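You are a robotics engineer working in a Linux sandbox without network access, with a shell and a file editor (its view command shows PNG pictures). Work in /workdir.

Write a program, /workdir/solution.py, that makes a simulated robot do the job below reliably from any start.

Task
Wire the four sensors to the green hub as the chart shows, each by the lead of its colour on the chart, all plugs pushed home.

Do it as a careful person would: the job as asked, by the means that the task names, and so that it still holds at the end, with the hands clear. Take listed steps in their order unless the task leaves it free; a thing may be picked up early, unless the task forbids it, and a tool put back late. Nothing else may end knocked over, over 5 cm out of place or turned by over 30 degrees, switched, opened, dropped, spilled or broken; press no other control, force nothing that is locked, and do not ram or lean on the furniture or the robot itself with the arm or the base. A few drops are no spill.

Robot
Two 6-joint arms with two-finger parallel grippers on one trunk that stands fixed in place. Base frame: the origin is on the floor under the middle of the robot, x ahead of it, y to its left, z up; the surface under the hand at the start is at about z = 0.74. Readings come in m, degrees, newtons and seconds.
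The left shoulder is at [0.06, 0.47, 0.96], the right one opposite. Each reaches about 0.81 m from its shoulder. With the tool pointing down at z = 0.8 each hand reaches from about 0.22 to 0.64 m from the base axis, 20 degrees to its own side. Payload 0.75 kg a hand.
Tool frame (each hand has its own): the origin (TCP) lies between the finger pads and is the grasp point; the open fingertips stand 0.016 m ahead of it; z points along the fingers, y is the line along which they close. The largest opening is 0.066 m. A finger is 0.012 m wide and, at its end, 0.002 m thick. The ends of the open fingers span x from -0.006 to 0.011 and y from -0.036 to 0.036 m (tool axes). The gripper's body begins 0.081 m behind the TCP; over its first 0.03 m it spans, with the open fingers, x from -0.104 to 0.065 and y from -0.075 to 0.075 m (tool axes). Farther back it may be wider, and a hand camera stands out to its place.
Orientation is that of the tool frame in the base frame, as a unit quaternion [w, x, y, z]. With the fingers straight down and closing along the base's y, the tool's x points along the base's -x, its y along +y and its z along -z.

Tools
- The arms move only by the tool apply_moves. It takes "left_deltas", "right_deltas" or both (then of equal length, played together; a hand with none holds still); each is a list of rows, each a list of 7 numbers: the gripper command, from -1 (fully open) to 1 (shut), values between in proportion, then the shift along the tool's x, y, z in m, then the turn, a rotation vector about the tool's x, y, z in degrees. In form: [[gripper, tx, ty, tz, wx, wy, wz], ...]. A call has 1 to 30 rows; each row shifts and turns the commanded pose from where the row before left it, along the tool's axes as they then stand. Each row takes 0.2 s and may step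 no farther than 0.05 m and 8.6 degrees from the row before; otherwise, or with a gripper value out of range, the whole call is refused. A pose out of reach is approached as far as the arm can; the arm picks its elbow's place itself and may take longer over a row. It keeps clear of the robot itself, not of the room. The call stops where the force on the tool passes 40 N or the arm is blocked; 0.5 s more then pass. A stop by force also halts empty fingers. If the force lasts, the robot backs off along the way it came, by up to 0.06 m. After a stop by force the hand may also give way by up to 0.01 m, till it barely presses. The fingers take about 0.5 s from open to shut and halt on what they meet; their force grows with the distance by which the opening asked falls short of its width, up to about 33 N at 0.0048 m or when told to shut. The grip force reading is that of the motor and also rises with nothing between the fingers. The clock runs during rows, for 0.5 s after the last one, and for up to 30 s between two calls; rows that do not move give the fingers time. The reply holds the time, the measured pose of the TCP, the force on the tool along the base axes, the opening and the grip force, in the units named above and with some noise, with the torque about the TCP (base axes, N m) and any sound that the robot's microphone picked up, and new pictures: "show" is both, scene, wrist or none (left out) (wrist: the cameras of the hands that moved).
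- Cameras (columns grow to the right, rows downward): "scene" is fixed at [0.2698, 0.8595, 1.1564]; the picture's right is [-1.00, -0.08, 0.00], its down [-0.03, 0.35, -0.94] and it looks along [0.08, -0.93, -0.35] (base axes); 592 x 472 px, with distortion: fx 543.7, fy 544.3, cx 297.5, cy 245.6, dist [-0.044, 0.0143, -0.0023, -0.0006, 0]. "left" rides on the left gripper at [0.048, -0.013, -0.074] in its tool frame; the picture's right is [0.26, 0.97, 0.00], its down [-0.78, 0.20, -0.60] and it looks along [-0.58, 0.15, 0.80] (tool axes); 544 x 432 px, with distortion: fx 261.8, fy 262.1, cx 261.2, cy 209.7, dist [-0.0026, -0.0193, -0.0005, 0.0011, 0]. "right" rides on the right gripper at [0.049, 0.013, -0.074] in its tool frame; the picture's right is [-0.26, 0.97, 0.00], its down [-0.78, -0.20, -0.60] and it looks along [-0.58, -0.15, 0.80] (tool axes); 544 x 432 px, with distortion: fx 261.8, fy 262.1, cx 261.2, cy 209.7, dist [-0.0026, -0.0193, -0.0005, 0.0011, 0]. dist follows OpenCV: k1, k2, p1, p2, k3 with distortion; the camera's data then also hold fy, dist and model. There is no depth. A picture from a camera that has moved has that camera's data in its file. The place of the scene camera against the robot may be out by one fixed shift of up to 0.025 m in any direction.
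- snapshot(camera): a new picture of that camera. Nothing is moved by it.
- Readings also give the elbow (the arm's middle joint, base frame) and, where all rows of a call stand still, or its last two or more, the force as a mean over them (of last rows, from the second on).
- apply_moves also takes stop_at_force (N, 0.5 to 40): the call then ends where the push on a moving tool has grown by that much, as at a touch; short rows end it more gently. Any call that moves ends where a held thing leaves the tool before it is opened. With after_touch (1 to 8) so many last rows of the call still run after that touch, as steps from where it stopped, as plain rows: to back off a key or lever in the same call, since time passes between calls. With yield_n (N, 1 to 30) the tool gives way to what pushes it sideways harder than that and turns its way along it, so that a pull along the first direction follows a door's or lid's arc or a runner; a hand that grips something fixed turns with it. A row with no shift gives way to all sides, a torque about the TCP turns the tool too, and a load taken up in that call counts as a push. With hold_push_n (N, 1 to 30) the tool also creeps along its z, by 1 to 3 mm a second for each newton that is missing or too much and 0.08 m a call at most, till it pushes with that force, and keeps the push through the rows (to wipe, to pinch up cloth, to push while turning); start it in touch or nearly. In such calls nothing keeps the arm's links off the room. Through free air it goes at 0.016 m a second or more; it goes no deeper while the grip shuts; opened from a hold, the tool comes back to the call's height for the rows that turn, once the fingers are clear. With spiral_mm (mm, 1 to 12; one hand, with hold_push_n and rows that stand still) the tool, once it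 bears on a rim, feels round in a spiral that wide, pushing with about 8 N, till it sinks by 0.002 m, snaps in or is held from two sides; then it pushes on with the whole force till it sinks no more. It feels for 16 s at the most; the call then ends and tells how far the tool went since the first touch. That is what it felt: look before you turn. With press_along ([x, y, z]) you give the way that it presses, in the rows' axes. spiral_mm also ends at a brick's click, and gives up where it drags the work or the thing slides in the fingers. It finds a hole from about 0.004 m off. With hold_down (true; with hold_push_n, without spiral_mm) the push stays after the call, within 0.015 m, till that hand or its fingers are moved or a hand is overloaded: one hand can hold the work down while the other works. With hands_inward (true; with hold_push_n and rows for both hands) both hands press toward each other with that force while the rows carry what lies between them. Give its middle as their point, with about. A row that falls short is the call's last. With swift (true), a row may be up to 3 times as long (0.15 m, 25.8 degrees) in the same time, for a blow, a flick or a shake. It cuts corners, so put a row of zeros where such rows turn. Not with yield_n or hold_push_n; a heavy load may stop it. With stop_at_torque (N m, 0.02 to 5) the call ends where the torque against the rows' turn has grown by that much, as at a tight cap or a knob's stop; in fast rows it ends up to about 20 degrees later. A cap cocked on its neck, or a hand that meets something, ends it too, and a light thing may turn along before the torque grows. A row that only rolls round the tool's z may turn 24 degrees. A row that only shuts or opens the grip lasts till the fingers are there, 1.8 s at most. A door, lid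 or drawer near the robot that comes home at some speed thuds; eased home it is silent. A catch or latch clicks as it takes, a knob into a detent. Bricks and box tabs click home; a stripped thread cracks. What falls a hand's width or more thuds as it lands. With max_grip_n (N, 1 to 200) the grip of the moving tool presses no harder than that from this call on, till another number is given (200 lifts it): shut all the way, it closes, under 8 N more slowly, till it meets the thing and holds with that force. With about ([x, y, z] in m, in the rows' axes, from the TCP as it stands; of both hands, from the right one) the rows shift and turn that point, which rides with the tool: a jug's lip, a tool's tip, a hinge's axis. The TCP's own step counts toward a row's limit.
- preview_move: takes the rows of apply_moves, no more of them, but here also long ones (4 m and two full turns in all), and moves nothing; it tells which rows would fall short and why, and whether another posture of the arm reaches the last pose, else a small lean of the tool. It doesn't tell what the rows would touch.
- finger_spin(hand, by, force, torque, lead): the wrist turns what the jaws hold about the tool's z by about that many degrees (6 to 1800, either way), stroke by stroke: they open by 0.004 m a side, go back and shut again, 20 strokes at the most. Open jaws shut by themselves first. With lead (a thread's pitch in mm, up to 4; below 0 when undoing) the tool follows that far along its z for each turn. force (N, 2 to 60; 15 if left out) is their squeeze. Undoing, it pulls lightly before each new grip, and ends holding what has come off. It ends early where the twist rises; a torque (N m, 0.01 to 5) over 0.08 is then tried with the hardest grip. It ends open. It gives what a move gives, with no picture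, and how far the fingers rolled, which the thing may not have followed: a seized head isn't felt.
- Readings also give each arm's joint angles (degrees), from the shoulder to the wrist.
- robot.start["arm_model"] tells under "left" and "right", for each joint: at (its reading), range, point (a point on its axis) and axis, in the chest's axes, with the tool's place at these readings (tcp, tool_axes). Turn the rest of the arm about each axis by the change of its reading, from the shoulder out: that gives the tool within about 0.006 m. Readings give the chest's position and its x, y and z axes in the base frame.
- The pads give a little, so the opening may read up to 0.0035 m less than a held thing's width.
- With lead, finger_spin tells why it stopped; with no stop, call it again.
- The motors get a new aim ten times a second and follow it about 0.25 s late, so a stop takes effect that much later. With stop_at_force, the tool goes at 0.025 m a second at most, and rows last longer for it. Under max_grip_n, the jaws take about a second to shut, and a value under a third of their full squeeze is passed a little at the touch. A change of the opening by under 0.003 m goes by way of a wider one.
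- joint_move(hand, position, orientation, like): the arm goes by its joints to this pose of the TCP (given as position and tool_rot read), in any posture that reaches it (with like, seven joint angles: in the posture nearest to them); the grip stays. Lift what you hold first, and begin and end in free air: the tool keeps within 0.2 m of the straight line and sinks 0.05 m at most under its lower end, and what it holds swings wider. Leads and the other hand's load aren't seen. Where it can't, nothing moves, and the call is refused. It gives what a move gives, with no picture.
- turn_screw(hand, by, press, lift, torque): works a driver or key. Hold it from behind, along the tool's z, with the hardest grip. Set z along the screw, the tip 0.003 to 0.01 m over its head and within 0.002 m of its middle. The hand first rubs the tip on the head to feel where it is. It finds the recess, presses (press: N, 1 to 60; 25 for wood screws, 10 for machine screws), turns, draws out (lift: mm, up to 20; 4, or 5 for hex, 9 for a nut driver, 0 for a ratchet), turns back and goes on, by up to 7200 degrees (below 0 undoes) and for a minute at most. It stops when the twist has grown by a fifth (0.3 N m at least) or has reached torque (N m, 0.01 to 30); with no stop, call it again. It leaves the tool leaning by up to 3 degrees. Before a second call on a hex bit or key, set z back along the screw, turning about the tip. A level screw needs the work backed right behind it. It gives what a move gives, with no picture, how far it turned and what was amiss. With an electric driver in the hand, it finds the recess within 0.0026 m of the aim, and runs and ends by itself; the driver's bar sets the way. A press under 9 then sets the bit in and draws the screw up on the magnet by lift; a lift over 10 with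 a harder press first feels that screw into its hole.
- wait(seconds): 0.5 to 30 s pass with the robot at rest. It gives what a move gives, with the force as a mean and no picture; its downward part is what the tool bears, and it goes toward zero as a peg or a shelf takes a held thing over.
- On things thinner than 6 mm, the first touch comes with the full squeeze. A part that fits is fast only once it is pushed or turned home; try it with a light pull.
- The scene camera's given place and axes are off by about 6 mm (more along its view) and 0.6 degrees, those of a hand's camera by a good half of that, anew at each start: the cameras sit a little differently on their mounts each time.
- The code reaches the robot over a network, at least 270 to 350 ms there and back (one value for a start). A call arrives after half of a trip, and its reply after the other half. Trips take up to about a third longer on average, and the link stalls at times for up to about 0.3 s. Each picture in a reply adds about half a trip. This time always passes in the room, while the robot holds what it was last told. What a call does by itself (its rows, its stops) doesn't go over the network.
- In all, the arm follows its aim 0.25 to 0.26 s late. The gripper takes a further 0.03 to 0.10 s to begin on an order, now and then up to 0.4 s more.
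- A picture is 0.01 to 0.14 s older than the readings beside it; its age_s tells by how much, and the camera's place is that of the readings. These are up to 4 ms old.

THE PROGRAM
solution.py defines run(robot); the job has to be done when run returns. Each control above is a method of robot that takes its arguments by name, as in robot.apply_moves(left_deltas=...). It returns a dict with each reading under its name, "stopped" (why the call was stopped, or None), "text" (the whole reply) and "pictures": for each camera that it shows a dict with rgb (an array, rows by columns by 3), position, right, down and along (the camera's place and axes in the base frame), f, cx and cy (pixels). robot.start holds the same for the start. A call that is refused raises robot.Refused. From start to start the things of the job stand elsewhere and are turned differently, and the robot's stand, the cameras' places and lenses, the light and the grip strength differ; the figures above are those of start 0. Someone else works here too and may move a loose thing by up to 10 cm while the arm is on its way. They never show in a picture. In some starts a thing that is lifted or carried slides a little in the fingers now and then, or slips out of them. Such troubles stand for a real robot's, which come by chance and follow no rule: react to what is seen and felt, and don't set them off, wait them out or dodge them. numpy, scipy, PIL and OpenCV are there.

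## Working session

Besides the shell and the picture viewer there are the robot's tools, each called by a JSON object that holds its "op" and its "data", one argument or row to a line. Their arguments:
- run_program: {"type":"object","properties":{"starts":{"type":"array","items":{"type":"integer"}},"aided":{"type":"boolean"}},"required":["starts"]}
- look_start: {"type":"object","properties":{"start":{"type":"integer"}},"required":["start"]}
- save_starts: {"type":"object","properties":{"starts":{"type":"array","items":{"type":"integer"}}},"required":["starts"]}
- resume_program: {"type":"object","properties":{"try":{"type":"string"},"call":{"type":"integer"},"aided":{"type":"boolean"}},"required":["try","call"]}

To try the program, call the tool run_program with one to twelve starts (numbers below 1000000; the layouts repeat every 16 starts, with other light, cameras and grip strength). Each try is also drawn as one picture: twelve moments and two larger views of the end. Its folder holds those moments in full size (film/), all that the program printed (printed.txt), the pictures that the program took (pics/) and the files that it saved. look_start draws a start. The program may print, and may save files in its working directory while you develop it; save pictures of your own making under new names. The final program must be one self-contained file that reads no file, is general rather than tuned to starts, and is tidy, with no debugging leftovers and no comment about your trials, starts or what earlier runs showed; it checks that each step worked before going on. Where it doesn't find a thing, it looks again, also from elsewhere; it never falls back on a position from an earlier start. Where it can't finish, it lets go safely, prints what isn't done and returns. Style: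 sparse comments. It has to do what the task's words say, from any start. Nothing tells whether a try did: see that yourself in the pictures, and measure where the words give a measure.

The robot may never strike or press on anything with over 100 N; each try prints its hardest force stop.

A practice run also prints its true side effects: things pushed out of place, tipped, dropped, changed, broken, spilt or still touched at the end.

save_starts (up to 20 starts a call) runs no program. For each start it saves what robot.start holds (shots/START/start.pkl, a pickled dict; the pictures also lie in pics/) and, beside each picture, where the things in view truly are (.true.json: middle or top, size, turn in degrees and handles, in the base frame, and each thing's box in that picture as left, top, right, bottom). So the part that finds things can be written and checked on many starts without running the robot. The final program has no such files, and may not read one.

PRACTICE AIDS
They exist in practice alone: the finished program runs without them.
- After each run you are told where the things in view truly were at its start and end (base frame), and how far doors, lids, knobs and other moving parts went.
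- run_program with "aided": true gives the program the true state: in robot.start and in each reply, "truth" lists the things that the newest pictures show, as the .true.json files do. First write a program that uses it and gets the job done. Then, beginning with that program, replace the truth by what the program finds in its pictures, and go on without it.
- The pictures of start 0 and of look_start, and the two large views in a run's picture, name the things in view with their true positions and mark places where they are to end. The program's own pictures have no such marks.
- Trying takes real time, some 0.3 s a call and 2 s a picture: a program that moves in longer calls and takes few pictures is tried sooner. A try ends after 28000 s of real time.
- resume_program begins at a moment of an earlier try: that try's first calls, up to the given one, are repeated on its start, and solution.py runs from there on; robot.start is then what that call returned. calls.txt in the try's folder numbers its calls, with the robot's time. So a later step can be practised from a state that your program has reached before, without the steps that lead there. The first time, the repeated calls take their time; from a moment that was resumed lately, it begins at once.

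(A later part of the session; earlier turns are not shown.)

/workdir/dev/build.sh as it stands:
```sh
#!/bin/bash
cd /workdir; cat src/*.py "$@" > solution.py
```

```bash
cd /workdir && cat src/10_view.py src/20_rail.py
```

```text
# ---------------------------------------------------------------- pictures

HUES = {'orange': (12, 15), 'yellow': (46, 13), 'green': (142, 22),
        'teal': (183, 15), 'blue': (221, 16), 'pink': (322, 24)}


class View:
    """A picture and its camera. T takes camera axes (right, down, along) to the base frame."""

    def __init__(self, pic):
        rgb = np.asarray(pic['rgb'], np.float32)
        self.h, self.w = rgb.shape[:2]
        axes = np.column_stack([pic['right'], pic['down'], pic['along']])
        self.T = frame(Rot.from_matrix(axes).as_matrix(), pic['position'])
        self.K = np.array([[pic['f'], 0, pic['cx']], [0, pic.get('fy', pic['f']), pic['cy']], [0, 0, 1.0]])
        self.dist = np.array(pic.get('dist', np.zeros(5)), float)
        flat = rgb[::3, ::3].reshape(-1, 3)
        hi, lo = flat.max(1), flat.min(1)
        grey = flat[(hi > 70) & (hi < 245) & (hi - lo < 0.22 * hi)]
        if len(grey) > 200:
            rgb = rgb / np.median(grey / grey.mean(1, keepdims=True), axis=0).astype(np.float32)
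        self.light = np.median(grey[:, 1]) if len(grey) > 200 else 130.0
        self.rgb = cv2.GaussianBlur(rgb, (0, 0), 0.7)
        self.lo, self.hi = self.rgb.min(2), self.rgb.max(2)
        hsv = cv2.cvtColor(self.rgb, cv2.COLOR_RGB2HSV)
        self.hue, self.sat = hsv[..., 0], hsv[..., 1]
        self.masks = {}

    def mask(self, colour):
        """How well each pixel fits a colour, from 0 to 1."""
        if colour not in self.masks:
            if colour == 'black':
                m = ramp(self.hi / np.clip(self.light, 100, 150), 0.66, 0.46) * ramp(self.hi - self.lo, 26, 16)
            elif colour == 'dark':
                ground = cv2.morphologyEx(cv2.GaussianBlur(self.hi, (0, 0), 2), cv2.MORPH_CLOSE, np.ones((91, 91)))
                ground = np.minimum(ground, np.clip(self.light, 100, 150))
                m = ramp((ground - self.hi) / np.maximum(ground - 28, 25), 0.45, 0.8) * ramp(self.hi - self.lo, 26, 16)
            elif colour == 'grey':
                m = ramp(self.hi, 50, 70) * ramp(self.sat, 0.3, 0.2)
            else:
                hue, width = HUES[colour]
                m = (ramp(np.abs(wrap(self.hue - hue)), width + 5, width - 3)
                     * ramp(self.sat, 0.2, 0.36) * ramp(self.hi - self.lo, 12, 24))
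            self.masks[colour] = m.astype(np.float32)
        return self.masks[colour]

    def lead(self, colour):
        """Like mask, but black counts only where it is darker than the ground round it."""
        return self.mask('dark' if colour == 'black' else colour)

    def project(self, P, T=None):
        T = self.T if T is None else T
        C = (np.asarray(P) - T[:3, 3]) @ T[:3, :3]
        z = np.maximum(C[..., 2], 1e-4)
        x, y = np.clip(C[..., 0] / z, -3, 3), np.clip(C[..., 1] / z, -3, 3)
        k1, k2, p1, p2, k3 = self.dist
        r2 = np.minimum(x * x + y * y, 2.2)
        g = 1 + r2 * (k1 + r2 * (k2 + r2 * k3))
        u = x * g + 2 * p1 * x * y + p2 * (r2 + 2 * x * x)
        v = y * g + p1 * (r2 + 2 * y * y) + 2 * p2 * x * y
        return np.stack([self.K[0, 0] * u + self.K[0, 2], self.K[1, 1] * v + self.K[1, 2]], -1)

    def rays(self, uv):
        n = cv2.undistortPoints(np.asarray(uv, float).reshape(-1, 1, 2), self.K, self.dist)[:, 0]
        return np.c_[n, np.ones(len(n))] @ self.T[:3, :3].T

    def on_level(self, uv, z):
        d = self.rays(uv)
        return self.T[:3, 3] + d * ((z - self.T[2, 3]) / np.minimum(d[:, 2], -1e-3))[:, None]

    def inside(self, uv, margin=2):
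        return ((uv >= margin) & (uv <= [self.w - 1 - margin, self.h - 1 - margin])).all(-1)


def ramp(x, zero, one):
    return np.clip((x - zero) / (one - zero), 0, 1)


def sample(image, uv, order=1):
    return map_coordinates(image, [uv[..., 1], uv[..., 0]], order=order, mode='constant')


def cover(image, uv):
    """Blanks the convex patch round these pixels."""
    cv2.fillConvexPoly(image, cv2.convexHull(np.round(np.clip(uv, -2000, 2000)).astype(np.int32)), 0)

# ---------------------------------------------------------------- the rail
# The bench frame lies on the table under the middle of the hub's face: x into the sockets, z up.

SOCKET_Z, TABLE_EDGE = 0.0427, -0.272
PORTS = {1: 0.063, 2: 0.021, 3: -0.021, 4: -0.063}
SENSORS = {'black': 0.255, 'blue': 0.155, 'orange': -0.155, 'grey': -0.255}
HUB_TOP, SENSOR_TOP = 0.0362, 0.0342
BOX_COLOURS = ['green'] + list(SENSORS)
HOLE = -1
# Least and most x, y, z of the hub, the rail's plate, the sensors and their knobs.
RAIL_BOXES = ([(0, 0.055, -0.092, 0.092, 0, 0.079), (-0.012, 0.07, -0.31, 0.31, -0.05, 0.005)]
              + [(0, 0.055, y - 0.028, y + 0.028, 0, 0.077) for y in SENSORS.values()]
              + [(0.015, 0.045, y - 0.015, y + 0.015, 0, 0.094) for y in SENSORS.values()])


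def rail_edges():
    """Points on the edges of labels and socket rings: place, way to the bright side, face normal, box."""
    rows = []

    def label(centre, a, b, half_a, half_b, face, box):
        for u, v, hu, hv in ((a, b, half_a, half_b), (b, a, half_b, half_a)):
            for s in (-1, 1):
                for t in np.linspace(-0.8, 0.8, 10 if hv > 0.02 else 5):
                    rows.append(np.r_[centre + s * hu * u + t * hv * v, -s * u, face, box])

    def ring(y, box):
        for x, radius, s, kind in ((-0.001, 0.0108, -1, box), (-0.001, 0.0081, 1, box), (0, 0.0043, 1, HOLE)):
            for a in np.linspace(0, 2 * np.pi, 16, endpoint=False):
                d = np.cos(a) * EY + np.sin(a) * EZ
                rows.append(np.r_[[x, y, 0] + radius * d, s * d, -EX, kind])

    for y in PORTS.values():
        label(np.array([0, y, 0.0229]), EY, EZ, 0.0092, 0.0082, -EX, 0)
        label(np.array([0.0132, y, HUB_TOP]), EY, EX, 0.0092, 0.0096, EZ, 0)
        ring(y, 0)
    for box, y in enumerate(SENSORS.values(), 1):
        label(np.array([0, y, 0.0219]), EY, EZ, 0.0252, 0.0072, -EX, box)
        label(np.array([0.0133, y, SENSOR_TOP]), EY, EX, 0.0252, 0.0076, EZ, box)
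        ring(y, box)
    rows = np.array(rows)
    return rows[:, :3] + SOCKET_Z * EZ, rows[:, 3:6], rows[:, 6:9], rows[:, 9].astype(int)


EDGE_P, EDGE_N, EDGE_FACE, EDGE_BOX = rail_edges()


def rail_guess(views):
    """Coarse rail frame from the colours of the boxes, searched over the whole bench."""
    boxes = {'green': (0, 0.088), 'blue': (SENSORS['blue'], 0.026), 'orange': (SENSORS['orange'], 0.026)}
    probes = []
    for colour, (y, half) in boxes.items():
        ys = y + np.linspace(-0.85, 0.85, 9 if half > 0.05 else 3) * half
        P = [(x, v, z) for v in ys for x, z in ((0, -0.018), (0, 0.01), (0.002, 0.035), (0.028, 0.036), (0.046, 0.036))]
        P += [(x, y + s * (half + 0.022), z) for s in (-1, 1) for x, z in ((0.01, 0.036), (0.04, 0.036))]
        P += [(x, v, z) for v in ys for x, z in ((-0.012, -0.034), (0.068, 0.036))]
        weight = np.r_[np.ones(5 * len(ys)), np.full(4, -1.0), np.full(2 * len(ys), -1.0)]
        probes.append((colour, np.array(P), weight / np.sqrt(len(ys))))
    maps = [{c: cv2.GaussianBlur(v.mask(c), (0, 0), 2.5) for c in boxes} for v in views]

    def best(xs, ys, yaws):
        grid = np.stack(np.meshgrid(xs, ys, [TABLE_Z + SOCKET_Z]), -1).reshape(-1, 1, 3)
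        found = []
        for yaw in yaws:
            score = sum(sample(m[c], v.project(grid + P @ turn(EZ, yaw).T), 0) @ w
                        for v, m in zip(views, maps) for c, P, w in probes)
            found.append((score.max(), *grid[score.argmax(), 0, :2], yaw))
        return max(found)

    _, x, y, yaw = best(np.arange(0.38, 0.70, 0.012), np.arange(-0.28, 0.28, 0.012), np.arange(-28, 29, 4))
    near = np.linspace(-1, 1, 9)
    _, x, y, yaw = best(x + 0.012 * near, y + 0.012 * near, yaw + 4 * near)
    return frame(turn(EZ, yaw), [x, y, TABLE_Z])


def fit_rail(view, T0, reach=14, wide=False):
    """The camera's pose in the rail frame from the label and ring edges, starting at T0.

    Returns the pose, its information matrix (camera axes) and the edge points that fit; or None.
    """
    C = apply(inv(T0), EDGE_P)
    uv = view.project(EDGE_P, T0)
    facing = -(unit(EDGE_P - T0[:3, 3]) * EDGE_FACE).sum(1)
    seen = (C[:, 2] > 0.03) & view.inside(uv, -reach) & (facing > 0.25) & (facing > 1.5 * C[:, 2])
    seen &= ((EDGE_BOX != HOLE) | (C[:, 2] < 0.22 * facing)) & (wide | (sample(view.clear, uv, 0) > 0))
    if seen.sum() < 20:
        return None
    P, N, F, box, uv = EDGE_P[seen], EDGE_N[seen], EDGE_FACE[seen], EDGE_BOX[seen], uv[seen]
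    n = unit(view.project(P + 1e-4 * np.cross(N, F), T0) - uv) @ [[0, 1], [-1, 0]]
    n *= np.sign(((view.project(P + 1e-4 * N, T0) - uv) * n).sum(1))[:, None]
    level = np.log(view.lo + 25)

    def strength(at, order=1, base=1.0):
        """Contrast across the edge at pixels (point, trial, 2), where its dark side has the box's colour."""
        m = base * n[:, None]
        rise = sample(level, at + m, order) - sample(level, at - m, order)
        for b, colour in enumerate(BOX_COLOURS):
            k = box == b
            rise[k] *= 0.15 + 0.85 * sample(view.mask(colour), at[k] - m[k] - n[k, None], 0)
            rise[k] *= 2.0 if colour == 'grey' else 1
        return rise * view.inside(at, 3)

    shifts = np.stack(np.meshgrid(*[np.arange(-reach, reach + 1, 2.0)] * 2), -1).reshape(-1, 2)
    nearness = 1 - 0.15 * (shifts ** 2).sum(1) / reach ** 2
    middle, trials = uv[view.inside(uv, -reach)].mean(0), []
    for zoom in (0.92, 0.96, 1, 1.04, 1.08) if wide else (0.975, 1, 1.025):
        for roll in (-5, -2.5, 0, 2.5, 5) if wide else (-1.5, 0, 1.5):
            at = middle + zoom * (uv - middle) @ turn(EZ, roll)[:2, :2]
            score = np.clip(strength(at[:, None] + shifts, 0, 1.5) - 0.08, 0, 0.4).sum(0) * nearness
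            trials.append((score.max(), at + shifts[score.argmax()]))

    def refine(at):
        prior = np.r_[[0.012] * 3, [0.05] * 3]
        x = np.zeros(6)
        for span in (4, 3, 3, 2, 1.5, 1.5):
            ts = np.arange(-span, span + 0.01, 0.5)
            g = strength(at[:, None] + n[:, None] * ts[:, None])
            k = np.argmax(np.minimum(g, 0.5) * (1 - 0.4 * (ts / span) ** 2), axis=1)
            e = at + n * ts[k, None]
            fine = np.arange(-1.5, 1.51, 0.25)
            line = e[:, None] + n[:, None] * fine[:, None]
            rise = sample(view.lo, line + 0.8 * n[:, None]) - sample(view.lo, line - 0.8 * n[:, None])
            w = np.maximum(rise - 0.75 * rise.max(1, keepdims=True), 0) + 1e-9
            e = e + n * (w @ fine / w.sum(1))[:, None]
            ok = (g[np.arange(len(k)), k] > 0.12) & (rise[:, 1:-1].max(1) > rise[:, [0, -1]].max(1))
            if ok.sum() < 15:
                return 0, None
            x, info = robust_fit(lambda x: ((view.project(P[ok], T0 @ step(x)) - e[ok]) * n[ok]).sum(1),
                                 x, prior, span / 4)
            at = view.project(P, T0 @ step(x))
        ok &= np.abs(((at - e) * n).sum(1)) < 0.7
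        return ok.sum(), (T0 @ step(x), info, np.flatnonzero(seen)[ok])

    trials.sort(key=lambda t: -t[0])
    return max((refine(at) for _, at in trials[:3 if wide else 2]), key=lambda r: r[0])[1]


def robust_fit(misfit, x, prior, scale, rounds=3):
    """Gauss-Newton on pixel misfits with Cauchy weights and a zero-mean prior. Gives x and its information."""
    for _ in range(rounds):
        r = misfit(x)
        J = np.stack([(misfit(x + d) - r) / 1e-3 for d in np.diag(1e-3 * prior)], 1)
        JW = J.T / (1 + (r / scale) ** 2) / (2 * scale) ** 2
        x = x - prior * np.linalg.solve(JW @ J + np.eye(len(x)), JW @ r + x / prior)
    return x, JW @ J / np.outer(prior, prior)
```

```bash
cd /workdir && cat src/25_plug.py src/27_chart.py
```

```text
# ---------------------------------------------------------------- plugs
# Plug frame: origin in the middle of the coloured body, x toward the pin. Profiles are (x, radius).

LEADS = ('yellow', 'pink', 'teal', 'black')
RADIUS, TIP, SHOULDER, CABLE = 0.0075, 0.0343, 0.0243, 0.0022
BODY = ((0.0131, 0.0072), (0.0121, RADIUS), (-0.0114, RADIUS), (-0.0133, 0.0062))
RELIEF = ((-0.0133, 0.005), (-0.0227, 0.0031))
# How far a fit may shift and turn a plug that lies on the table.
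LYING = (0.004, 0.004, 0.001, 1e-4, 0.03, 0.2)


def others(colour):
    return [lead for lead in LEADS if lead != colour]


def plug_frame(p, axis):
    x = unit(np.asarray(axis, float))
    y = unit(np.cross(EZ, x))
    return frame(np.column_stack([x, y, np.cross(x, y)]), p)


def outline(view, T, profile, spacing=2.5):
    """Points round a part's outline: plug frame places, outward picture normals, and the polygon."""
    a = np.linspace(0, 2 * np.pi, 40, endpoint=False)
    P = np.vstack([np.c_[np.full(len(a), x), r * np.cos(a), r * np.sin(a)] for x, r in profile])
    uv = view.project(apply(T, P)).astype(np.float32)
    k = cv2.convexHull(uv, returnPoints=False)[:, 0]
    k = np.r_[k, k[0]]
    sides = np.diff(uv[k], axis=0)
    run = np.r_[0, np.cumsum(np.linalg.norm(sides, axis=1) + 1e-6)]
    s = np.arange(0, run[-1], max(spacing, run[-1] / 90))
    i = np.searchsorted(run, s, side='right') - 1
    t = ((s - run[i]) / (run[i + 1] - run[i]))[:, None]
    n = unit(sides[i] @ [[0, -1], [1, 0]])
    n *= np.sign(((uv[k[i]] - uv.mean(0)) * n).sum(1))[:, None]
    return P[k[i]] * (1 - t) + P[k[i + 1]] * t, n, uv[k]


def within(polygon, uv, margin=0.0):
    return np.array([cv2.pointPolygonTest(polygon, (float(u), float(v)), True) > -margin for u, v in uv], bool)


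def fit_plug(view, colour, T0, spread, held=False, spans=(5, 3, 2, 2)):
    """Refines a plug's frame from its coloured outline. Gives it and the share of the outline that fits."""
    if colour == 'black':
        tint, fine = -0.8 * np.log(view.hi + 15), -view.hi
    else:
        fine = (view.hi - view.lo) * ramp(np.abs(wrap(view.hue - HUES[colour][0])), 40, 20)
        tint = np.sqrt(fine + 10) / 10
    T, x = T0, np.zeros(7)
    for span in spans:
        (Pb, nb, body), (Pr, nr, relief) = outline(view, T, BODY), outline(view, T, RELIEF)
        kb = ~within(relief, view.project(apply(T, Pb)), 1) & ~(held & (np.abs(Pb[:, 0]) < 0.009))
        kr = ~within(body, view.project(apply(T, Pr)), 1) & (Pr[:, 0] > -0.022)
        P, n = np.vstack([Pb[kb], Pr[kr]]), np.vstack([nb[kb], nr[kr]])
        at = view.project(apply(T, P))
        ts = np.arange(-span, span + 0.01, 0.25)
        line = at[:, None] + n[:, None] * ts[:, None]
        g, drop = (sample(image, line - n[:, None]) - sample(image, line + n[:, None]) for image in (tint, fine))
        g *= ramp(sample(view.mask(colour), line - 2.5 * n[:, None]), 0, 0.4)
        if not held:
            g *= sample(view.clear, line, 0)
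        k = np.argmax(g * (1 - 0.3 * (ts / span) ** 2), axis=1)
        drop *= np.abs(ts - ts[k, None]) < 1.6
        w = np.maximum(drop - 0.75 * drop.max(1, keepdims=True), 0) + 1e-9
        ok, e = g[np.arange(len(k)), k] > 0.1, at + n * (w @ ts / w.sum(1))[:, None]
        if ok.sum() < 8:
            return T0, 0.0
        # x[6]: light and blur make an outline seem to swell or shrink all round
        x, _ = robust_fit(lambda x: ((view.project(apply(T0 @ step(x[:6]), P[ok])) - e[ok]) * n[ok]).sum(1) + x[6],
                          x, np.r_[spread, 0.3], span / 3)
        T = T0 @ step(x[:6])
    miss = np.abs(((view.project(apply(T, P)) - e) * n).sum(1) + x[6])
    return T, float(np.mean(ok & (miss < 1.3)))


def plug_seeds(view, paint, allowed):
    """Table places where a patch of paint is about as thick as a plug."""
    patches, peaks = (paint * view.clear > 0.5).astype(np.uint8), []
    for gleam in (3, 15):
        whole = cv2.morphologyEx(patches, cv2.MORPH_CLOSE, cv2.getStructuringElement(cv2.MORPH_ELLIPSE, (gleam, gleam)))
        thick = cv2.distanceTransform(whole, cv2.DIST_L2, 5)
        rows, cols = np.nonzero((thick >= max(2.5, gleam / 2)) & (thick >= cv2.dilate(thick, np.ones((5, 5)))))
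        peaks += list(np.c_[cols, rows, thick[rows, cols]])
    if not peaks:
        return []
    spots = view.on_level(np.array(peaks)[:, :2], RADIUS)
    size = np.array(peaks)[:, 2] * apply(inv(view.T), spots)[:, 2] / view.K[0, 0]
    keep = (size > 0.0036) & (size < 0.017) & allowed(spots)
    seeds = []
    for p in spots[keep][np.argsort(np.abs(size[keep] - RADIUS))]:
        if all(np.linalg.norm(p - s) > 0.007 for s in seeds):
            seeds.append(p)
    return seeds[:40]


# Probes round a plug: x, y, weight, and which way the body's near or far end hides them.
PROBES = np.array([(x, y, 1.0 if y else 0.5, 0) for x in (-0.01, -0.004, 0.004, 0.01) for y in (-0.0055, 0, 0.0055)]
                  + [(x, 0, 1.2, -1) for x in (-0.016, -0.02, -0.026)]
                  + [(0.018, y, -1.5, 1) for y in (-0.004, 0, 0.004)] + [(0.025, 0, -1.5, 1)]
                  + [(x, y, -0.6, 0) for x in (-0.008, 0, 0.008) for y in (-0.0105, 0.0105)]
                  + [(-0.021, y, -0.8, -1) for y in (-0.007, 0.007)])


def find_plugs(view, colour, allowed):
    """Plugs of a colour that lie on the table where allowed(points) holds: a list of (score, frame)."""
    paint = view.lead(colour)
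    smooth = cv2.GaussianBlur(paint * view.clear, (0, 0), 0.8)
    yaws = np.radians(np.arange(0, 360, 10))
    axis = np.c_[np.cos(yaws), np.sin(yaws), 0 * yaws][:, None]
    along, across = (g.reshape(-1, 1) for g in np.meshgrid(np.arange(-9, 10, 3) / 1000, np.arange(-4.5, 5, 1.5) / 1000))
    shifts = along * axis + across * np.cross(EZ, axis)
    x, y, weight, end = PROBES.T
    found = []
    for seed in plug_seeds(view, paint, allowed):
        sight = unit(seed - view.T[:3, 3])
        lean = np.minimum(np.abs(axis @ sight), 0.9)
        hidden = end * RADIUS * lean / np.sqrt(1 - lean ** 2)
        probes = (x + hidden)[..., None] * axis + y[:, None] * unit(np.cross(axis, sight))
        uv = view.project(seed + shifts[:, :, None] + probes[:, None])
        scores = sample(smooth, uv, 0) @ weight / weight[weight > 0].sum()
        i, k = np.unravel_index(scores.argmax(), scores.shape)
        if scores[i, k] < 0.4:
            continue
        T, share = fit_plug(view, colour, plug_frame(seed + shifts[i, k], axis[i, 0]), LYING)
        metal = apply(T, [(x, y, z) for x in (0.017, 0.021) for y, z in ((-0.004, 0.005), (0, 0.006), (0.004, 0.005))])
        if share > 0.35 and sample(view.clear * (1 - smooth), view.project(metal), 0).mean() > 0.4:
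            found.append((scores[i, k] + share, T))
    plugs = []
    for score, T in sorted(found, key=lambda f: -f[0]):
        if all(np.linalg.norm(T[:3, 3] - U[:3, 3]) > 0.0125 for _, U in plugs):
            plugs.append((score, T))
    return plugs


def hide_plug(view, T):
    """Takes a plug's silhouette out of the picture's clear part."""
    if apply(inv(view.T), T[:3, 3])[2] > 0.05:
        cover(view.clear, outline(view, T, ((TIP + 0.001, 0.005), (SHOULDER, 0.009), (-0.014, 0.009), (-0.025, 0.005)))[2])


def overlaid(view, colour, T):
    """The share of a plug's body that the cables of other leads hide."""
    uv = view.project(apply(T, list(product(np.linspace(-0.006, 0.011, 12), np.linspace(-0.005, 0.005, 7), [0.003]))))
    masks = [view.lead(c) * (view.clear * (view.sat < 0.3) if c == 'black' else 1) for c in others(colour)]
    return sample(np.max(masks, 0), uv).mean()


def pinched(view, tool):
    """The leads whose cables come out from between the shut fingers."""
    lines = [[(x0 + x, y + slope * x, z) for x in np.linspace(0, reach, 5)]
             for z in np.arange(0.016, -0.025, -0.002) for y in (-0.002, 0, 0.002) for slope in (-0.3, 0, 0.3)
             for x0, reach in [(0.012, 0.012) if z > 0.009 else (0.012 - z / 6, 0.006)]]
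    uv = view.project(apply(tool, lines))
    masks = {lead: view.lead(lead) * (view.clear * view.mask(lead) if lead == 'black' else 1) for lead in LEADS}
    return [lead for lead in LEADS if sample(masks[lead], uv).mean(1).max() > 0.7]


# ---------------------------------------------------------------- the chart
# Each row shows a tag in the sensor's colour, a line in the lead's colour and the port's digit on a green square.

DIGITS = {1: [[(8, 6), (12, 4), (12, 20)], [(7, 20), (17, 20)]],
          2: [[(7, 6), (11, 4), (15, 5), (17, 8), (15, 12), (7, 20), (17, 20)]],
          3: [[(7, 5), (12, 4), (16, 6), (16, 9), (11, 12), (16, 14), (17, 17), (13, 20), (7, 19)]],
          4: [[(15, 20), (15, 4), (13, 4), (6, 15), (18, 15)]]}


def digit_likeness(ink):
    """How like each of the digits a patch of ink is."""
    def pattern(image):
        rows, cols = np.nonzero(image > 0.5)
        box = cv2.resize(image[rows.min():rows.max() + 1, cols.min():cols.max() + 1], (14, 20), interpolation=cv2.INTER_AREA)
        box = cv2.GaussianBlur(box, (0, 0), 0.8)
        return unit((box - box.mean()).ravel())

    drawn = (cv2.polylines(np.zeros((100, 100), np.float32), [4 * np.array(s) for s in strokes], False, 1, 14)
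             for strokes in DIGITS.values())
    return np.array([pattern(image) @ pattern(ink) for image in drawn])


class Chart:
    """Gathers from any number of pictures which sensor and which port each lead's line joins."""

    # The leaning plane behind the rail, in mm cells, upright as a reader sees it.
    UP, ACROSS = np.mgrid[0.33:0:-0.001, 0.48:-0.48:-0.001]
    PLANE = np.dstack([0.15 + 0.5 * UP, ACROSS, 0.866 * UP])

    def __init__(self):
        self.sensors, self.ports = np.zeros((4, 4)), np.zeros((4, 4))

    def note(self, view):
        uv = view.project(self.PLANE).astype(np.float32)

        def flat(image):
            return cv2.remap(image, uv, None, cv2.INTER_LINEAR)

        clear = view.clear.copy()
        for box in RAIL_BOXES:
            cover(clear, view.project(np.stack(np.meshgrid(*np.reshape(box, (3, 2))), -1).reshape(-1, 3)))
        clear = flat(clear) > 0.99
        if clear.mean() < 0.1:
            return
        white = flat(view.lo) / np.percentile(flat(view.lo)[clear], 97)
        paper = ramp(white, 0.65, 0.8) * clear
        inks = {colour: flat(view.mask(colour)) * clear for colour in HUES}
        neutral = ramp(flat(view.sat), 0.3, 0.2) * (white < 0.8) * clear
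        for i, lead in enumerate(LEADS):
            line = self.find_line(neutral * ramp(white, 0.7, 0.5) if lead == 'black' else inks[lead], paper)
            if line is None:
                continue
            left, right, way = line
            tag = left + np.stack(np.meshgrid(np.arange(-45, -5), np.arange(-12, 13)), -1) @ [way, (0, 1)]
            dark = ramp(np.percentile(sample(white, tag), 20), 0.5, 0.4)
            tags = {'black': neutral * dark, 'grey': neutral * (1 - dark), **inks}
            shares = np.array([sample(tags[colour], tag).mean() for colour in SENSORS])
            if sample(clear * 1.0, tag).mean() > 0.95 and shares.max() > 0.4:
                self.sensors[i] += shares
            digit = self.cut_digit(inks['green'], white, clear, right + 20 * way)
            if digit is not None and (likeness := digit_likeness(digit)).max() > 0.5:
                self.ports[i] += likeness

    @staticmethod
    def find_line(ink, paper):
        """The two ends and the direction of a thin, nearly level line of this ink on paper; or None."""
        thin = (ink * np.roll(paper, 7, 0) * np.roll(paper, -7, 0)).astype(np.float32)
        found = []
        for slope in np.linspace(-0.24, 0.24, 17):
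            rise = round(60 * slope)
            kernel = cv2.line(np.zeros((31, 121), np.float32), (0, 15 - rise), (120, 15 + rise), 1, 2)
            _, score, _, at = cv2.minMaxLoc(cv2.filter2D(thin, -1, kernel / kernel.sum()))
            found.append((score, at, slope))
        score, at, slope = max(found)
        if score < 0.4:
            return None
        way, ends = np.array([1, slope]), []
        for side in (-1, 1):
            p, across = np.array(at, float), np.outer(np.arange(-3, 4), (0, 1))
            while (w := sample(ink, p + 2 * side * way + across)).max() > 0.3 and sample(paper, p[None] + (0, 8))[0] > 0.3:
                p += 2 * side * way + 0.3 * w @ across / w.sum()
            ends.append(p)
        return *ends, unit(ends[1] - ends[0])

    @staticmethod
    def cut_digit(green, white, clear, near):
        """The white ink on the green square at this place, if all of it shows."""
        squares = cv2.morphologyEx((green > 0.5).astype(np.uint8), cv2.MORPH_CLOSE, np.ones((1, 37)))
        for hull in map(cv2.convexHull, cv2.findContours(squares, cv2.RETR_EXTERNAL, cv2.CHAIN_APPROX_SIMPLE)[0]):
            if 600 < cv2.contourArea(hull) < 4000 and within(hull, [near])[0]:
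                square = cv2.fillConvexPoly(np.zeros(green.shape, np.uint8), hull, 1)
                ink = (ramp(white, 0.45, 0.8) * cv2.erode(square, np.ones((5, 5)))).astype(np.float32)
                if (ink > 0.5).sum() > 80 and clear[cv2.dilate((ink > 0.5).astype(np.uint8), np.ones((9, 9))) > 0].all():
                    return ink
        return None

    def wiring(self):
        """The lead for each socket, by the socket's y; None while any row is in doubt."""
        wanted = {}
        for votes, sockets in ((self.sensors, SENSORS), (self.ports, PORTS)):
            (second, _), (first, order) = sorted((votes[range(4), p].sum(), p) for p in permutations(range(4)))[-2:]
            if first - second < 0.35:
                return None
            wanted.update({list(sockets.values())[k]: lead for k, lead in zip(order, LEADS)})
        return wanted
```

```bash
cd /workdir && dev/build.sh && cp solution.py /tmp/final_v3.py && md5sum solution.py && python3 -m pyflakes solution.py 2>&1 | head; grep -n "dbg\|truth\|open(" solution.py | head; wc -l solution.py
```

```text
740664c0e1fe0e2ec9227c30d1212860  solution.py
python3.13: No module named pyflakes
1745 solution.py
```

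{"op": "run_program", "data": {
  "starts": [116,117,118,119,120,121,122,123]
}}

```text
start 116: the program ran to its end; ended at 1172 s after 372 calls; force stops 0; side effects: none; picture: runs/031_start116/film.png
truly, at the start (base frame, m): pink lead middle [0.269, 0.104, 0.743]; pink plug middle [0.284, -0.032, 0.747], turned -163.0 degrees; pink plug middle [0.33, -0.018, 0.747], turned -163.0 degrees; teal lead middle [0.413, -0.321, 0.744]; teal plug middle [0.409, -0.187, 0.747], turned 173.0 degrees; teal plug middle [0.454, -0.189, 0.748], turned 168.0 degrees; yellow lead middle [0.395, 0.178, 0.743]; yellow plug middle [0.395, 0.042, 0.748], turned 17.0 degrees; yellow plug middle [0.442, 0.05, 0.748], turned 11.0 degrees; black lead middle [0.354, -0.363, 0.744]; black plug middle [0.311, -0.229, 0.747], turned 9.0 degrees; black plug middle [0.361, -0.232, 0.747], turned 10.0 degrees; wiring chart middle [0.745, -0.188, 0.873], turned -99.0 degrees
truly, at the end (base frame, m): pink lead middle [0.385, 0.078, 0.763]; pink plug middle [0.504, -0.039, 0.782], turned -89.0 degrees; pink plug middle [0.504, 0.195, 0.782], turned -90.0 degrees; teal lead middle [0.428, -0.059, 0.78]; teal plug middle [0.504, 0.095, 0.782], turned 90.0 degrees; teal plug middle [0.504, -0.123, 0.781], turned 87.0 degrees; yellow lead middle [0.383, -0.105, 0.761]; yellow plug middle [0.504, -0.215, 0.782], turned -92.0 degrees; yellow plug middle [0.504, 0.003, 0.782], turned 90.0 degrees; black lead middle [0.409, -0.173, 0.779]; black plug middle [0.504, -0.081, 0.782], turned 91.0 degrees; black plug middle [0.505, -0.315, 0.782], turned -91.0 degrees; trial cell middle [0.399, -0.604, 0.756], turned -90.0 degrees; trial cell middle [0.399, -0.646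, 0.756], turned -90.0 degrees; sliding gripper head middle [0.555, -0.618, 0.828], slid to 0.0 (shut 0.0, open 0.149); round lot divider middle [0.399, -0.688, 0.756], turned -90.0 degrees
truly, parts that move: sliding gripper head slides from 0 (shut) to 149 (open) mm: 0 at the start, 0 to 0 on the way, 0 at the end; brown mailer right inner wall turns from 90 (shut) to 0 (open) degrees: -0 at the start, -0 to -0 on the way, -0 at the end; brown mailer right front ear turns from 90 (shut) to 0 (open) degrees: -0 at the start, -0 to -0 on the way, -0 at the end; brown mailer right outer wall turns from 90 (shut) to 0 (open) degrees: -0 at the start, -0 to -0 on the way, -0 at the end; brown mailer right wall top turns from 90 (shut) to 0 (open) degrees: -0 at the start, -0 to -0 on the way, -0 at the end; brown mailer right back ear turns from 90 (shut) to 0 (open) degrees: 0 at the start, 0 to 0 on the way, 0 at the end
the fingers did not close on the teal plug alone
the black plug is no longer where it was seen
the black plug is no longer where it was seen
All eight plugs are home.

start 117: the program ran to its end; ended at 973 s after 318 calls; force stops 0; side effects: none; picture: runs/031_start117/film.png
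truly, at the start (base frame, m): pink lead middle [0.257, 0.22, 0.738]; pink plug middle [0.293, 0.088, 0.747], turned -153.0 degrees; pink plug middle [0.336, 0.11, 0.747], turned -153.0 degrees; teal lead middle [0.472, -0.337, 0.743]; teal plug middle [0.416, -0.213, 0.748], turned -164.0 degrees; teal plug middle [0.462, -0.2, 0.748], turned 16.0 degrees; yellow lead middle [0.375, 0.14, 0.743]; yellow plug middle [0.411, 0.008, 0.748], turned 33.0 degrees; yellow plug middle [0.454, 0.029, 0.748], turned 26.0 degrees; black lead middle [0.275, -0.269, 0.743]; black plug middle [0.28, -0.133, 0.748], turned -12.0 degrees; black plug middle [0.327, -0.143, 0.748], turned -5.0 degrees; wiring chart middle [0.745, -0.107, 0.873], turned -89.0 degrees
truly, at the end (base frame, m): pink lead middle [0.385, 0.079, 0.764]; pink plug middle [0.504, -0.039, 0.782], turned -87.0 degrees; pink plug middle [0.504, 0.195, 0.782], turned -89.0 degrees; teal lead middle [0.416, -0.029, 0.775]; teal plug middle [0.504, 0.094, 0.782], turned 93.0 degrees; teal plug middle [0.504, -0.124, 0.782], turned 90.0 degrees; yellow lead middle [0.389, -0.092, 0.761]; yellow plug middle [0.504, -0.215, 0.783], turned 77.0 degrees; yellow plug middle [0.504, 0.004, 0.782], turned 90.0 degrees; black lead middle [0.385, -0.198, 0.766]; black plug middle [0.504, -0.081, 0.783], turned -98.0 degrees; black plug middle [0.504, -0.315, 0.782], turned 131.0 degrees; trial cell middle [0.399, -0.604, 0.756], turned -90.0 degrees; trial cell middle [0.399, -0.646, 0.756], turned -90.0 degrees; sliding gripper head middle [0.555, -0.618, 0.828], slid to 0.0 (shut 0.0, open 0.149); round lot divider middle [0.399, -0.688, 0.756], turned -90.0 degrees
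truly, parts that move: sliding gripper head slides from 0 (shut) to 149 (open) mm: 0 at the start, 0 to 0 on the way, 0 at the end; brown mailer right inner wall turns from 90 (shut) to 0 (open) degrees: -0 at the start, -0 to -0 on the way, -0 at the end; brown mailer right front ear turns from 90 (shut) to 0 (open) degrees: -0 at the start, -0 to -0 on the way, -0 at the end; brown mailer right outer wall turns from 90 (shut) to 0 (open) degrees: -0 at the start, -0 to -0 on the way, -0 at the end
the black plug is no longer where it was seen
the pink plug is no longer where it was seen
All eight plugs are home.

start 118: the program ran to its end; ended at 1025 s after 334 calls; force stops 0; side effects: none; picture: runs/031_start118/film.png
truly, at the start (base frame, m): pink lead middle [0.322, 0.168, 0.743]; pink plug middle [0.291, 0.035, 0.748], turned 177.0 degrees; pink plug middle [0.339, 0.033, 0.748], turned -1.0 degrees; teal lead middle [0.481, -0.26, 0.746]; teal plug middle [0.431, -0.137, 0.748], turned -163.0 degrees; teal plug middle [0.476, -0.122, 0.748], turned 18.0 degrees; yellow lead middle [0.466, 0.158, 0.743]; yellow plug middle [0.398, 0.043, 0.748], turned -24.0 degrees; yellow plug middle [0.441, 0.023, 0.748], turned -25.0 degrees; black lead middle [0.395, -0.291, 0.743]; black plug middle [0.306, -0.187, 0.748], turned -150.0 degrees; black plug middle [0.348, -0.163, 0.748], turned -151.0 degrees
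truly, at the end (base frame, m): pink lead middle [0.386, 0.119, 0.76]; pink plug middle [0.504, 0.011, 0.782], turned 92.0 degrees; pink plug middle [0.504, 0.245, 0.782], turned -25.0 degrees; teal lead middle [0.395, 0.055, 0.765]; teal plug middle [0.504, 0.145, 0.782], turned -82.0 degrees; teal plug middle [0.504, -0.073, 0.782], turned 93.0 degrees; yellow lead middle [0.383, -0.051, 0.76]; yellow plug middle [0.504, -0.165, 0.782], turned 68.0 degrees; yellow plug middle [0.504, 0.053, 0.782], turned 92.0 degrees; black lead middle [0.385, -0.148, 0.762]; black plug middle [0.504, -0.031, 0.782], turned -89.0 degrees; black plug middle [0.504, -0.265, 0.782], turned 86.0 degrees; trial cell middle [0.399, -0.554, 0.756], turned -90.0 degrees; trial cell middle [0.399, -0.596, 0.756], turned -90.0 degrees; sliding gripper head middle [0.555, -0.568, 0.828], slid to 0.0 (shut 0.0, open 0.149); round lot divider middle [0.399, -0.638, 0.756], turned -90.0 degrees
truly, parts that move: sliding gripper head slides from 0 (shut) to 149 (open) mm: 0 at the start, 0 to 0 on the way, 0 at the end; brown mailer right inner wall turns from 90 (shut) to 0 (open) degrees: -0 at the start, -0 to -0 on the way, -0 at the end; brown mailer right wall top turns from 90 (shut) to 0 (open) degrees: -0 at the start, -0 to -0 on the way, -0 at the end
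the pink plug is no longer where it was seen
All eight plugs are home.

start 119: the program ran to its end; ended at 1485 s after 525 calls; force stops 2, the hardest at 40 N; side effects: none; picture: runs/031_start119/film.png
truly, at the start (base frame, m): pink lead middle [0.32, 0.261, 0.743]; pink plug middle [0.293, 0.127, 0.748], turned 178.0 degrees; pink plug middle [0.341, 0.126, 0.748], turned 1.0 degrees; teal lead middle [0.404, -0.107, 0.743]; teal plug middle [0.397, 0.029, 0.748], turned 172.0 degrees; teal plug middle [0.444, 0.025, 0.748], turned 165.0 degrees; yellow lead middle [0.468, 0.238, 0.743]; yellow plug middle [0.408, 0.117, 0.748], turned -17.0 degrees; yellow plug middle [0.454, 0.102, 0.748], turned -18.0 degrees; black lead middle [0.362, -0.219, 0.744]; black plug middle [0.313, -0.09, 0.748], turned 13.0 degrees; black plug middle [0.365, -0.083, 0.748], turned -18.0 degrees
truly, at the end (base frame, m): pink lead middle [0.427, 0.236, 0.77]; pink plug middle [0.504, 0.112, 0.782], turned -95.0 degrees; pink plug middle [0.504, 0.345, 0.782], turned -111.0 degrees; teal lead middle [0.398, 0.137, 0.769]; teal plug middle [0.504, 0.245, 0.782], turned 88.0 degrees; teal plug middle [0.504, 0.027, 0.782], turned 97.0 degrees; yellow lead middle [0.422, 0.099, 0.762]; yellow plug middle [0.504, -0.066, 0.782], turned -82.0 degrees; yellow plug middle [0.504, 0.154, 0.782], turned 92.0 degrees; black lead middle [0.385, -0.06, 0.763]; black plug middle [0.504, 0.068, 0.782], turned -90.0 degrees; black plug middle [0.504, -0.165, 0.782], turned -89.0 degrees; trial cell middle [0.399, -0.454, 0.756], turned -90.0 degrees; trial cell middle [0.399, -0.496, 0.756], turned -90.0 degrees; round lot divider middle [0.399, -0.538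, 0.756], turned -90.0 degrees; sliding gripper head middle [0.555, -0.468, 0.828], slid to 0.0 (shut 0.0, open 0.149)
truly, parts that move: sliding gripper head slides from 0 (shut) to 149 (open) mm: 0 at the start, 0 to 0 on the way, 0 at the end
the teal plug is no longer where it was seen
the yellow plug is no longer where it was seen
the fingers do not hold the teal cable alone
the right hand was stopped: stopped in row 7 (right hand): the held thing left the tool; the commanded pose is now the measured one
the teal plug does not go into its socket
All eight plugs are home.

start 120: the program ran to its end; ended at 1219 s after 381 calls; force stops 0; side effects: none; picture: runs/031_start120/film.png
truly, at the start (base frame, m): pink lead middle [0.331, 0.275, 0.743]; pink plug middle [0.291, 0.144, 0.748], turned 173.0 degrees; pink plug middle [0.339, 0.139, 0.748], turned -5.0 degrees; teal lead middle [0.458, -0.249, 0.743]; teal plug middle [0.435, -0.115, 0.748], turned 179.0 degrees; teal plug middle [0.483, -0.115, 0.748], turned 1.0 degrees; yellow lead middle [0.451, 0.168, 0.743]; yellow plug middle [0.363, 0.065, 0.748], turned -31.0 degrees; yellow plug middle [0.404, 0.039, 0.748], turned -32.0 degrees; black lead middle [0.331, -0.229, 0.743]; black plug middle [0.281, -0.102, 0.748], turned -169.0 degrees; black plug middle [0.328, -0.093, 0.748], turned -170.0 degrees; wiring chart middle [0.759, 0.084, 0.873], turned -96.0 degrees
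truly, at the end (base frame, m): pink lead middle [0.428, 0.186, 0.776]; pink plug middle [0.504, 0.061, 0.782], turned -90.0 degrees; pink plug middle [0.504, 0.295, 0.782], turned 83.0 degrees; teal lead middle [0.381, 0.087, 0.762]; teal plug middle [0.504, 0.194, 0.782], turned -84.0 degrees; teal plug middle [0.504, -0.022, 0.782], turned 87.0 degrees; yellow lead middle [0.383, -0.003, 0.763]; yellow plug middle [0.504, -0.115, 0.783], turned -83.0 degrees; yellow plug middle [0.504, 0.103, 0.782], turned 94.0 degrees; black lead middle [0.386, -0.099, 0.762]; black plug middle [0.504, 0.019, 0.782], turned 91.0 degrees; black plug middle [0.504, -0.215, 0.782], turned 92.0 degrees; trial cell middle [0.399, -0.504, 0.756], turned -90.0 degrees; trial cell middle [0.399, -0.546, 0.756], turned -90.0 degrees; round lot divider middle [0.399, -0.588, 0.756], turned -90.0 degrees; sliding gripper head middle [0.555, -0.518, 0.828], slid to 0.0 (shut 0.0, open 0.149)
truly, parts that move: sliding gripper head slides from 0 (shut) to 149 (open) mm: 0 at the start, 0 to 0 on the way, 0 at the end; brown mailer right inner wall turns from 90 (shut) to 0 (open) degrees: -0 at the start, -0 to -0 on the way, -0 at the end; brown mailer right wall top turns from 90 (shut) to 0 (open) degrees: -0 at the start, -0 to -0 on the way, -0 at the end
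the yellow plug is no longer where it was seen
All eight plugs are home.

start 121: the program ran to its end; ended at 912 s after 305 calls; force stops 1, the hardest at 40 N; side effects: none; picture: runs/031_start121/film.png
truly, at the start (base frame, m): pink lead middle [0.279, 0.183, 0.743]; pink plug middle [0.301, 0.048, 0.748], turned -161.0 degrees; pink plug middle [0.346, 0.064, 0.748], turned -173.0 degrees; teal lead middle [0.458, -0.12, 0.743]; teal plug middle [0.437, 0.014, 0.748], turned 179.0 degrees; teal plug middle [0.484, 0.014, 0.748], turned 1.0 degrees; yellow lead middle [0.468, 0.292, 0.743]; yellow plug middle [0.403, 0.175, 0.748], turned -22.0 degrees; yellow plug middle [0.447, 0.156, 0.748], turned -23.0 degrees; black lead middle [0.39, -0.14, 0.743]; black plug middle [0.353, -0.009, 0.748], turned -175.0 degrees; black plug middle [0.401, -0.004, 0.748], turned -176.0 degrees
truly, at the end (base frame, m): pink lead middle [0.385, 0.177, 0.76]; pink plug middle [0.504, 0.061, 0.782], turned 102.0 degrees; pink plug middle [0.504, 0.295, 0.782], turned 90.0 degrees; teal lead middle [0.414, 0.087, 0.779]; teal plug middle [0.504, 0.195, 0.782], turned -87.0 degrees; teal plug middle [0.504, -0.024, 0.782], turned 92.0 degrees; yellow lead middle [0.383, -0.009, 0.761]; yellow plug middle [0.504, -0.115, 0.781], turned 98.0 degrees; yellow plug middle [0.504, 0.103, 0.782], turned 106.0 degrees; black lead middle [0.385, -0.098, 0.762]; black plug middle [0.504, 0.019, 0.783], turned -96.0 degrees; black plug middle [0.504, -0.215, 0.782], turned 156.0 degrees; trial cell middle [0.399, -0.504, 0.756], turned -90.0 degrees; trial cell middle [0.399, -0.546, 0.756], turned -90.0 degrees; round lot divider middle [0.399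, -0.588, 0.756], turned -90.0 degrees; sliding gripper head middle [0.555, -0.518, 0.828], slid to 0.0 (shut 0.0, open 0.149)
truly, parts that move: sliding gripper head slides from 0 (shut) to 149 (open) mm: 0 at the start, 0 to 0 on the way, 0 at the end; brown mailer right inner wall turns from 90 (shut) to 0 (open) degrees: -0 at the start, -0 to -0 on the way, -0 at the end
the teal plug is no longer where it was seen
All eight plugs are home.

start 122: the program ran to its end; ended at 1388 s after 415 calls; force stops 0; side effects: none; picture: runs/031_start122/film.png
truly, at the start (base frame, m): pink lead middle [0.333, 0.222, 0.743]; pink plug middle [0.307, 0.088, 0.748], turned 179.0 degrees; pink plug middle [0.355, 0.087, 0.748], turned 1.0 degrees; teal lead middle [0.426, -0.108, 0.743]; teal plug middle [0.388, 0.023, 0.748], turned -172.0 degrees; teal plug middle [0.438, 0.029, 0.748], turned 2.0 degrees; yellow lead middle [0.422, 0.285, 0.743]; yellow plug middle [0.401, 0.15, 0.748], turned 8.0 degrees; yellow plug middle [0.449, 0.151, 0.748], turned 2.0 degrees; black lead middle [0.333, -0.133, 0.743]; black plug middle [0.284, -0.001, 0.748], turned -166.0 degrees; black plug middle [0.334, -0.001, 0.748], turned -169.0 degrees
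truly, at the end (base frame, m): pink lead middle [0.385, 0.177, 0.761]; pink plug middle [0.504, 0.061, 0.782], turned 79.0 degrees; pink plug middle [0.504, 0.295, 0.782], turned 92.0 degrees; teal lead middle [0.382, 0.082, 0.76]; teal plug middle [0.504, 0.194, 0.782], turned 67.0 degrees; teal plug middle [0.504, -0.023, 0.781], turned 87.0 degrees; yellow lead middle [0.402, 0.002, 0.763]; yellow plug middle [0.504, 0.103, 0.782], turned 90.0 degrees; yellow plug middle [0.504, -0.114, 0.782], turned 85.0 degrees; black lead middle [0.4, -0.098, 0.769]; black plug middle [0.504, -0.215, 0.782], turned -167.0 degrees; black plug middle [0.504, 0.019, 0.782], turned 93.0 degrees; trial cell middle [0.399, -0.504, 0.756], turned -90.0 degrees; trial cell middle [0.399, -0.546, 0.756], turned -90.0 degrees; round lot divider middle [0.399, -0.588, 0.756], turned -90.0 degrees; sliding gripper head middle [0.555, -0.518, 0.828], slid to 0.0 (shut 0.0, open 0.149)
truly, parts that move: sliding gripper head slides from 0 (shut) to 149 (open) mm: 0 at the start, 0 to 0 on the way, 0 at the end; brown mailer right inner wall turns from 90 (shut) to 0 (open) degrees: -0 at the start, -0 to -0 on the way, -0 at the end
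the yellow cable is not where it was seen
the yellow cable is not where it was seen
the yellow cable is not where it was seen
the yellow cable is not where it was seen
the yellow cable is not where it was seen
the yellow cable is not where it was seen
the yellow plug is not in its socket
the pink plug is no longer where it was seen
All eight plugs are home.

start 123: the program ran to its end; ended at 1517 s after 456 calls; force stops 0; side effects: none; picture: runs/031_start123/film.png
truly, at the start (base frame, m): pink lead middle [0.375, 0.071, 0.744]; pink plug middle [0.295, -0.042, 0.748], turned 155.0 degrees; pink plug middle [0.34, -0.059, 0.747], turned 159.0 degrees; teal lead middle [0.403, -0.377, 0.743]; teal plug middle [0.404, -0.24, 0.748], turned 169.0 degrees; teal plug middle [0.451, -0.249, 0.748], turned -6.0 degrees; yellow lead middle [0.448, 0.144, 0.745]; yellow plug middle [0.438, 0.011, 0.747], turned 4.0 degrees; yellow plug middle [0.478, 0.01, 0.747], turned 4.0 degrees; black lead middle [0.413, -0.268, 0.744]; black plug middle [0.407, -0.155, 0.748], turned -156.0 degrees; black plug middle [0.451, -0.136, 0.748], turned -159.0 degrees
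truly, at the end (base frame, m): pink lead middle [0.388, 0.008, 0.762]; pink plug middle [0.504, -0.089, 0.781], turned 95.0 degrees; pink plug middle [0.504, 0.144, 0.782], turned -94.0 degrees; teal lead middle [0.462, -0.076, 0.774]; teal plug middle [0.504, 0.045, 0.782], turned -88.0 degrees; teal plug middle [0.505, -0.173, 0.782], turned 118.0 degrees; yellow lead middle [0.415, -0.134, 0.771]; yellow plug middle [0.504, -0.047, 0.783], turned -78.0 degrees; yellow plug middle [0.504, -0.264, 0.782], turned -93.0 degrees; black lead middle [0.399, -0.22, 0.76]; black plug middle [0.504, -0.131, 0.783], turned 111.0 degrees; black plug middle [0.504, -0.365, 0.782], turned 92.0 degrees; trial cell middle [0.399, -0.654, 0.756], turned -90.0 degrees; trial cell middle [0.399, -0.696, 0.756], turned -90.0 degrees; sliding gripper head middle [0.555, -0.668, 0.828], slid to 0.0 (shut 0.0, open 0.149); round lot divider middle [0.399, -0.738, 0.756], turned -90.0 degrees
truly, parts that move: sliding gripper head slides from 0 (shut) to 149 (open) mm: 0 at the start, 0 to 0 on the way, 0 at the end; brown mailer right inner wall turns from 90 (shut) to 0 (open) degrees: -0 at the start, -0 to -0 on the way, -0 at the end; brown mailer right front ear turns from 90 (shut) to 0 (open) degrees: -0 at the start, -0 to -0 on the way, -0 at the end; brown mailer right outer wall turns from 90 (shut) to 0 (open) degrees: -0 at the start, -0 to -0 on the way, -0 at the end; brown mailer right back ear turns from 90 (shut) to 0 (open) degrees: 0 at the start, 0 to 0 on the way, 0 at the end; brown mailer right wall top turns from 90 (shut) to 0 (open) degrees: -0 at the start, -0 to -0 on the way, -0 at the end
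the teal plug is not in its socket
the pink cable cannot be gripped
the fingers do not hold the pink cable alone
the fingers do not hold the pink cable alone
the fingers do not hold the pink cable alone
the teal plug is no longer where it was seen
the fingers did not close on the teal plug alone
the pink cable is not where it was seen
All eight plugs are home.
```

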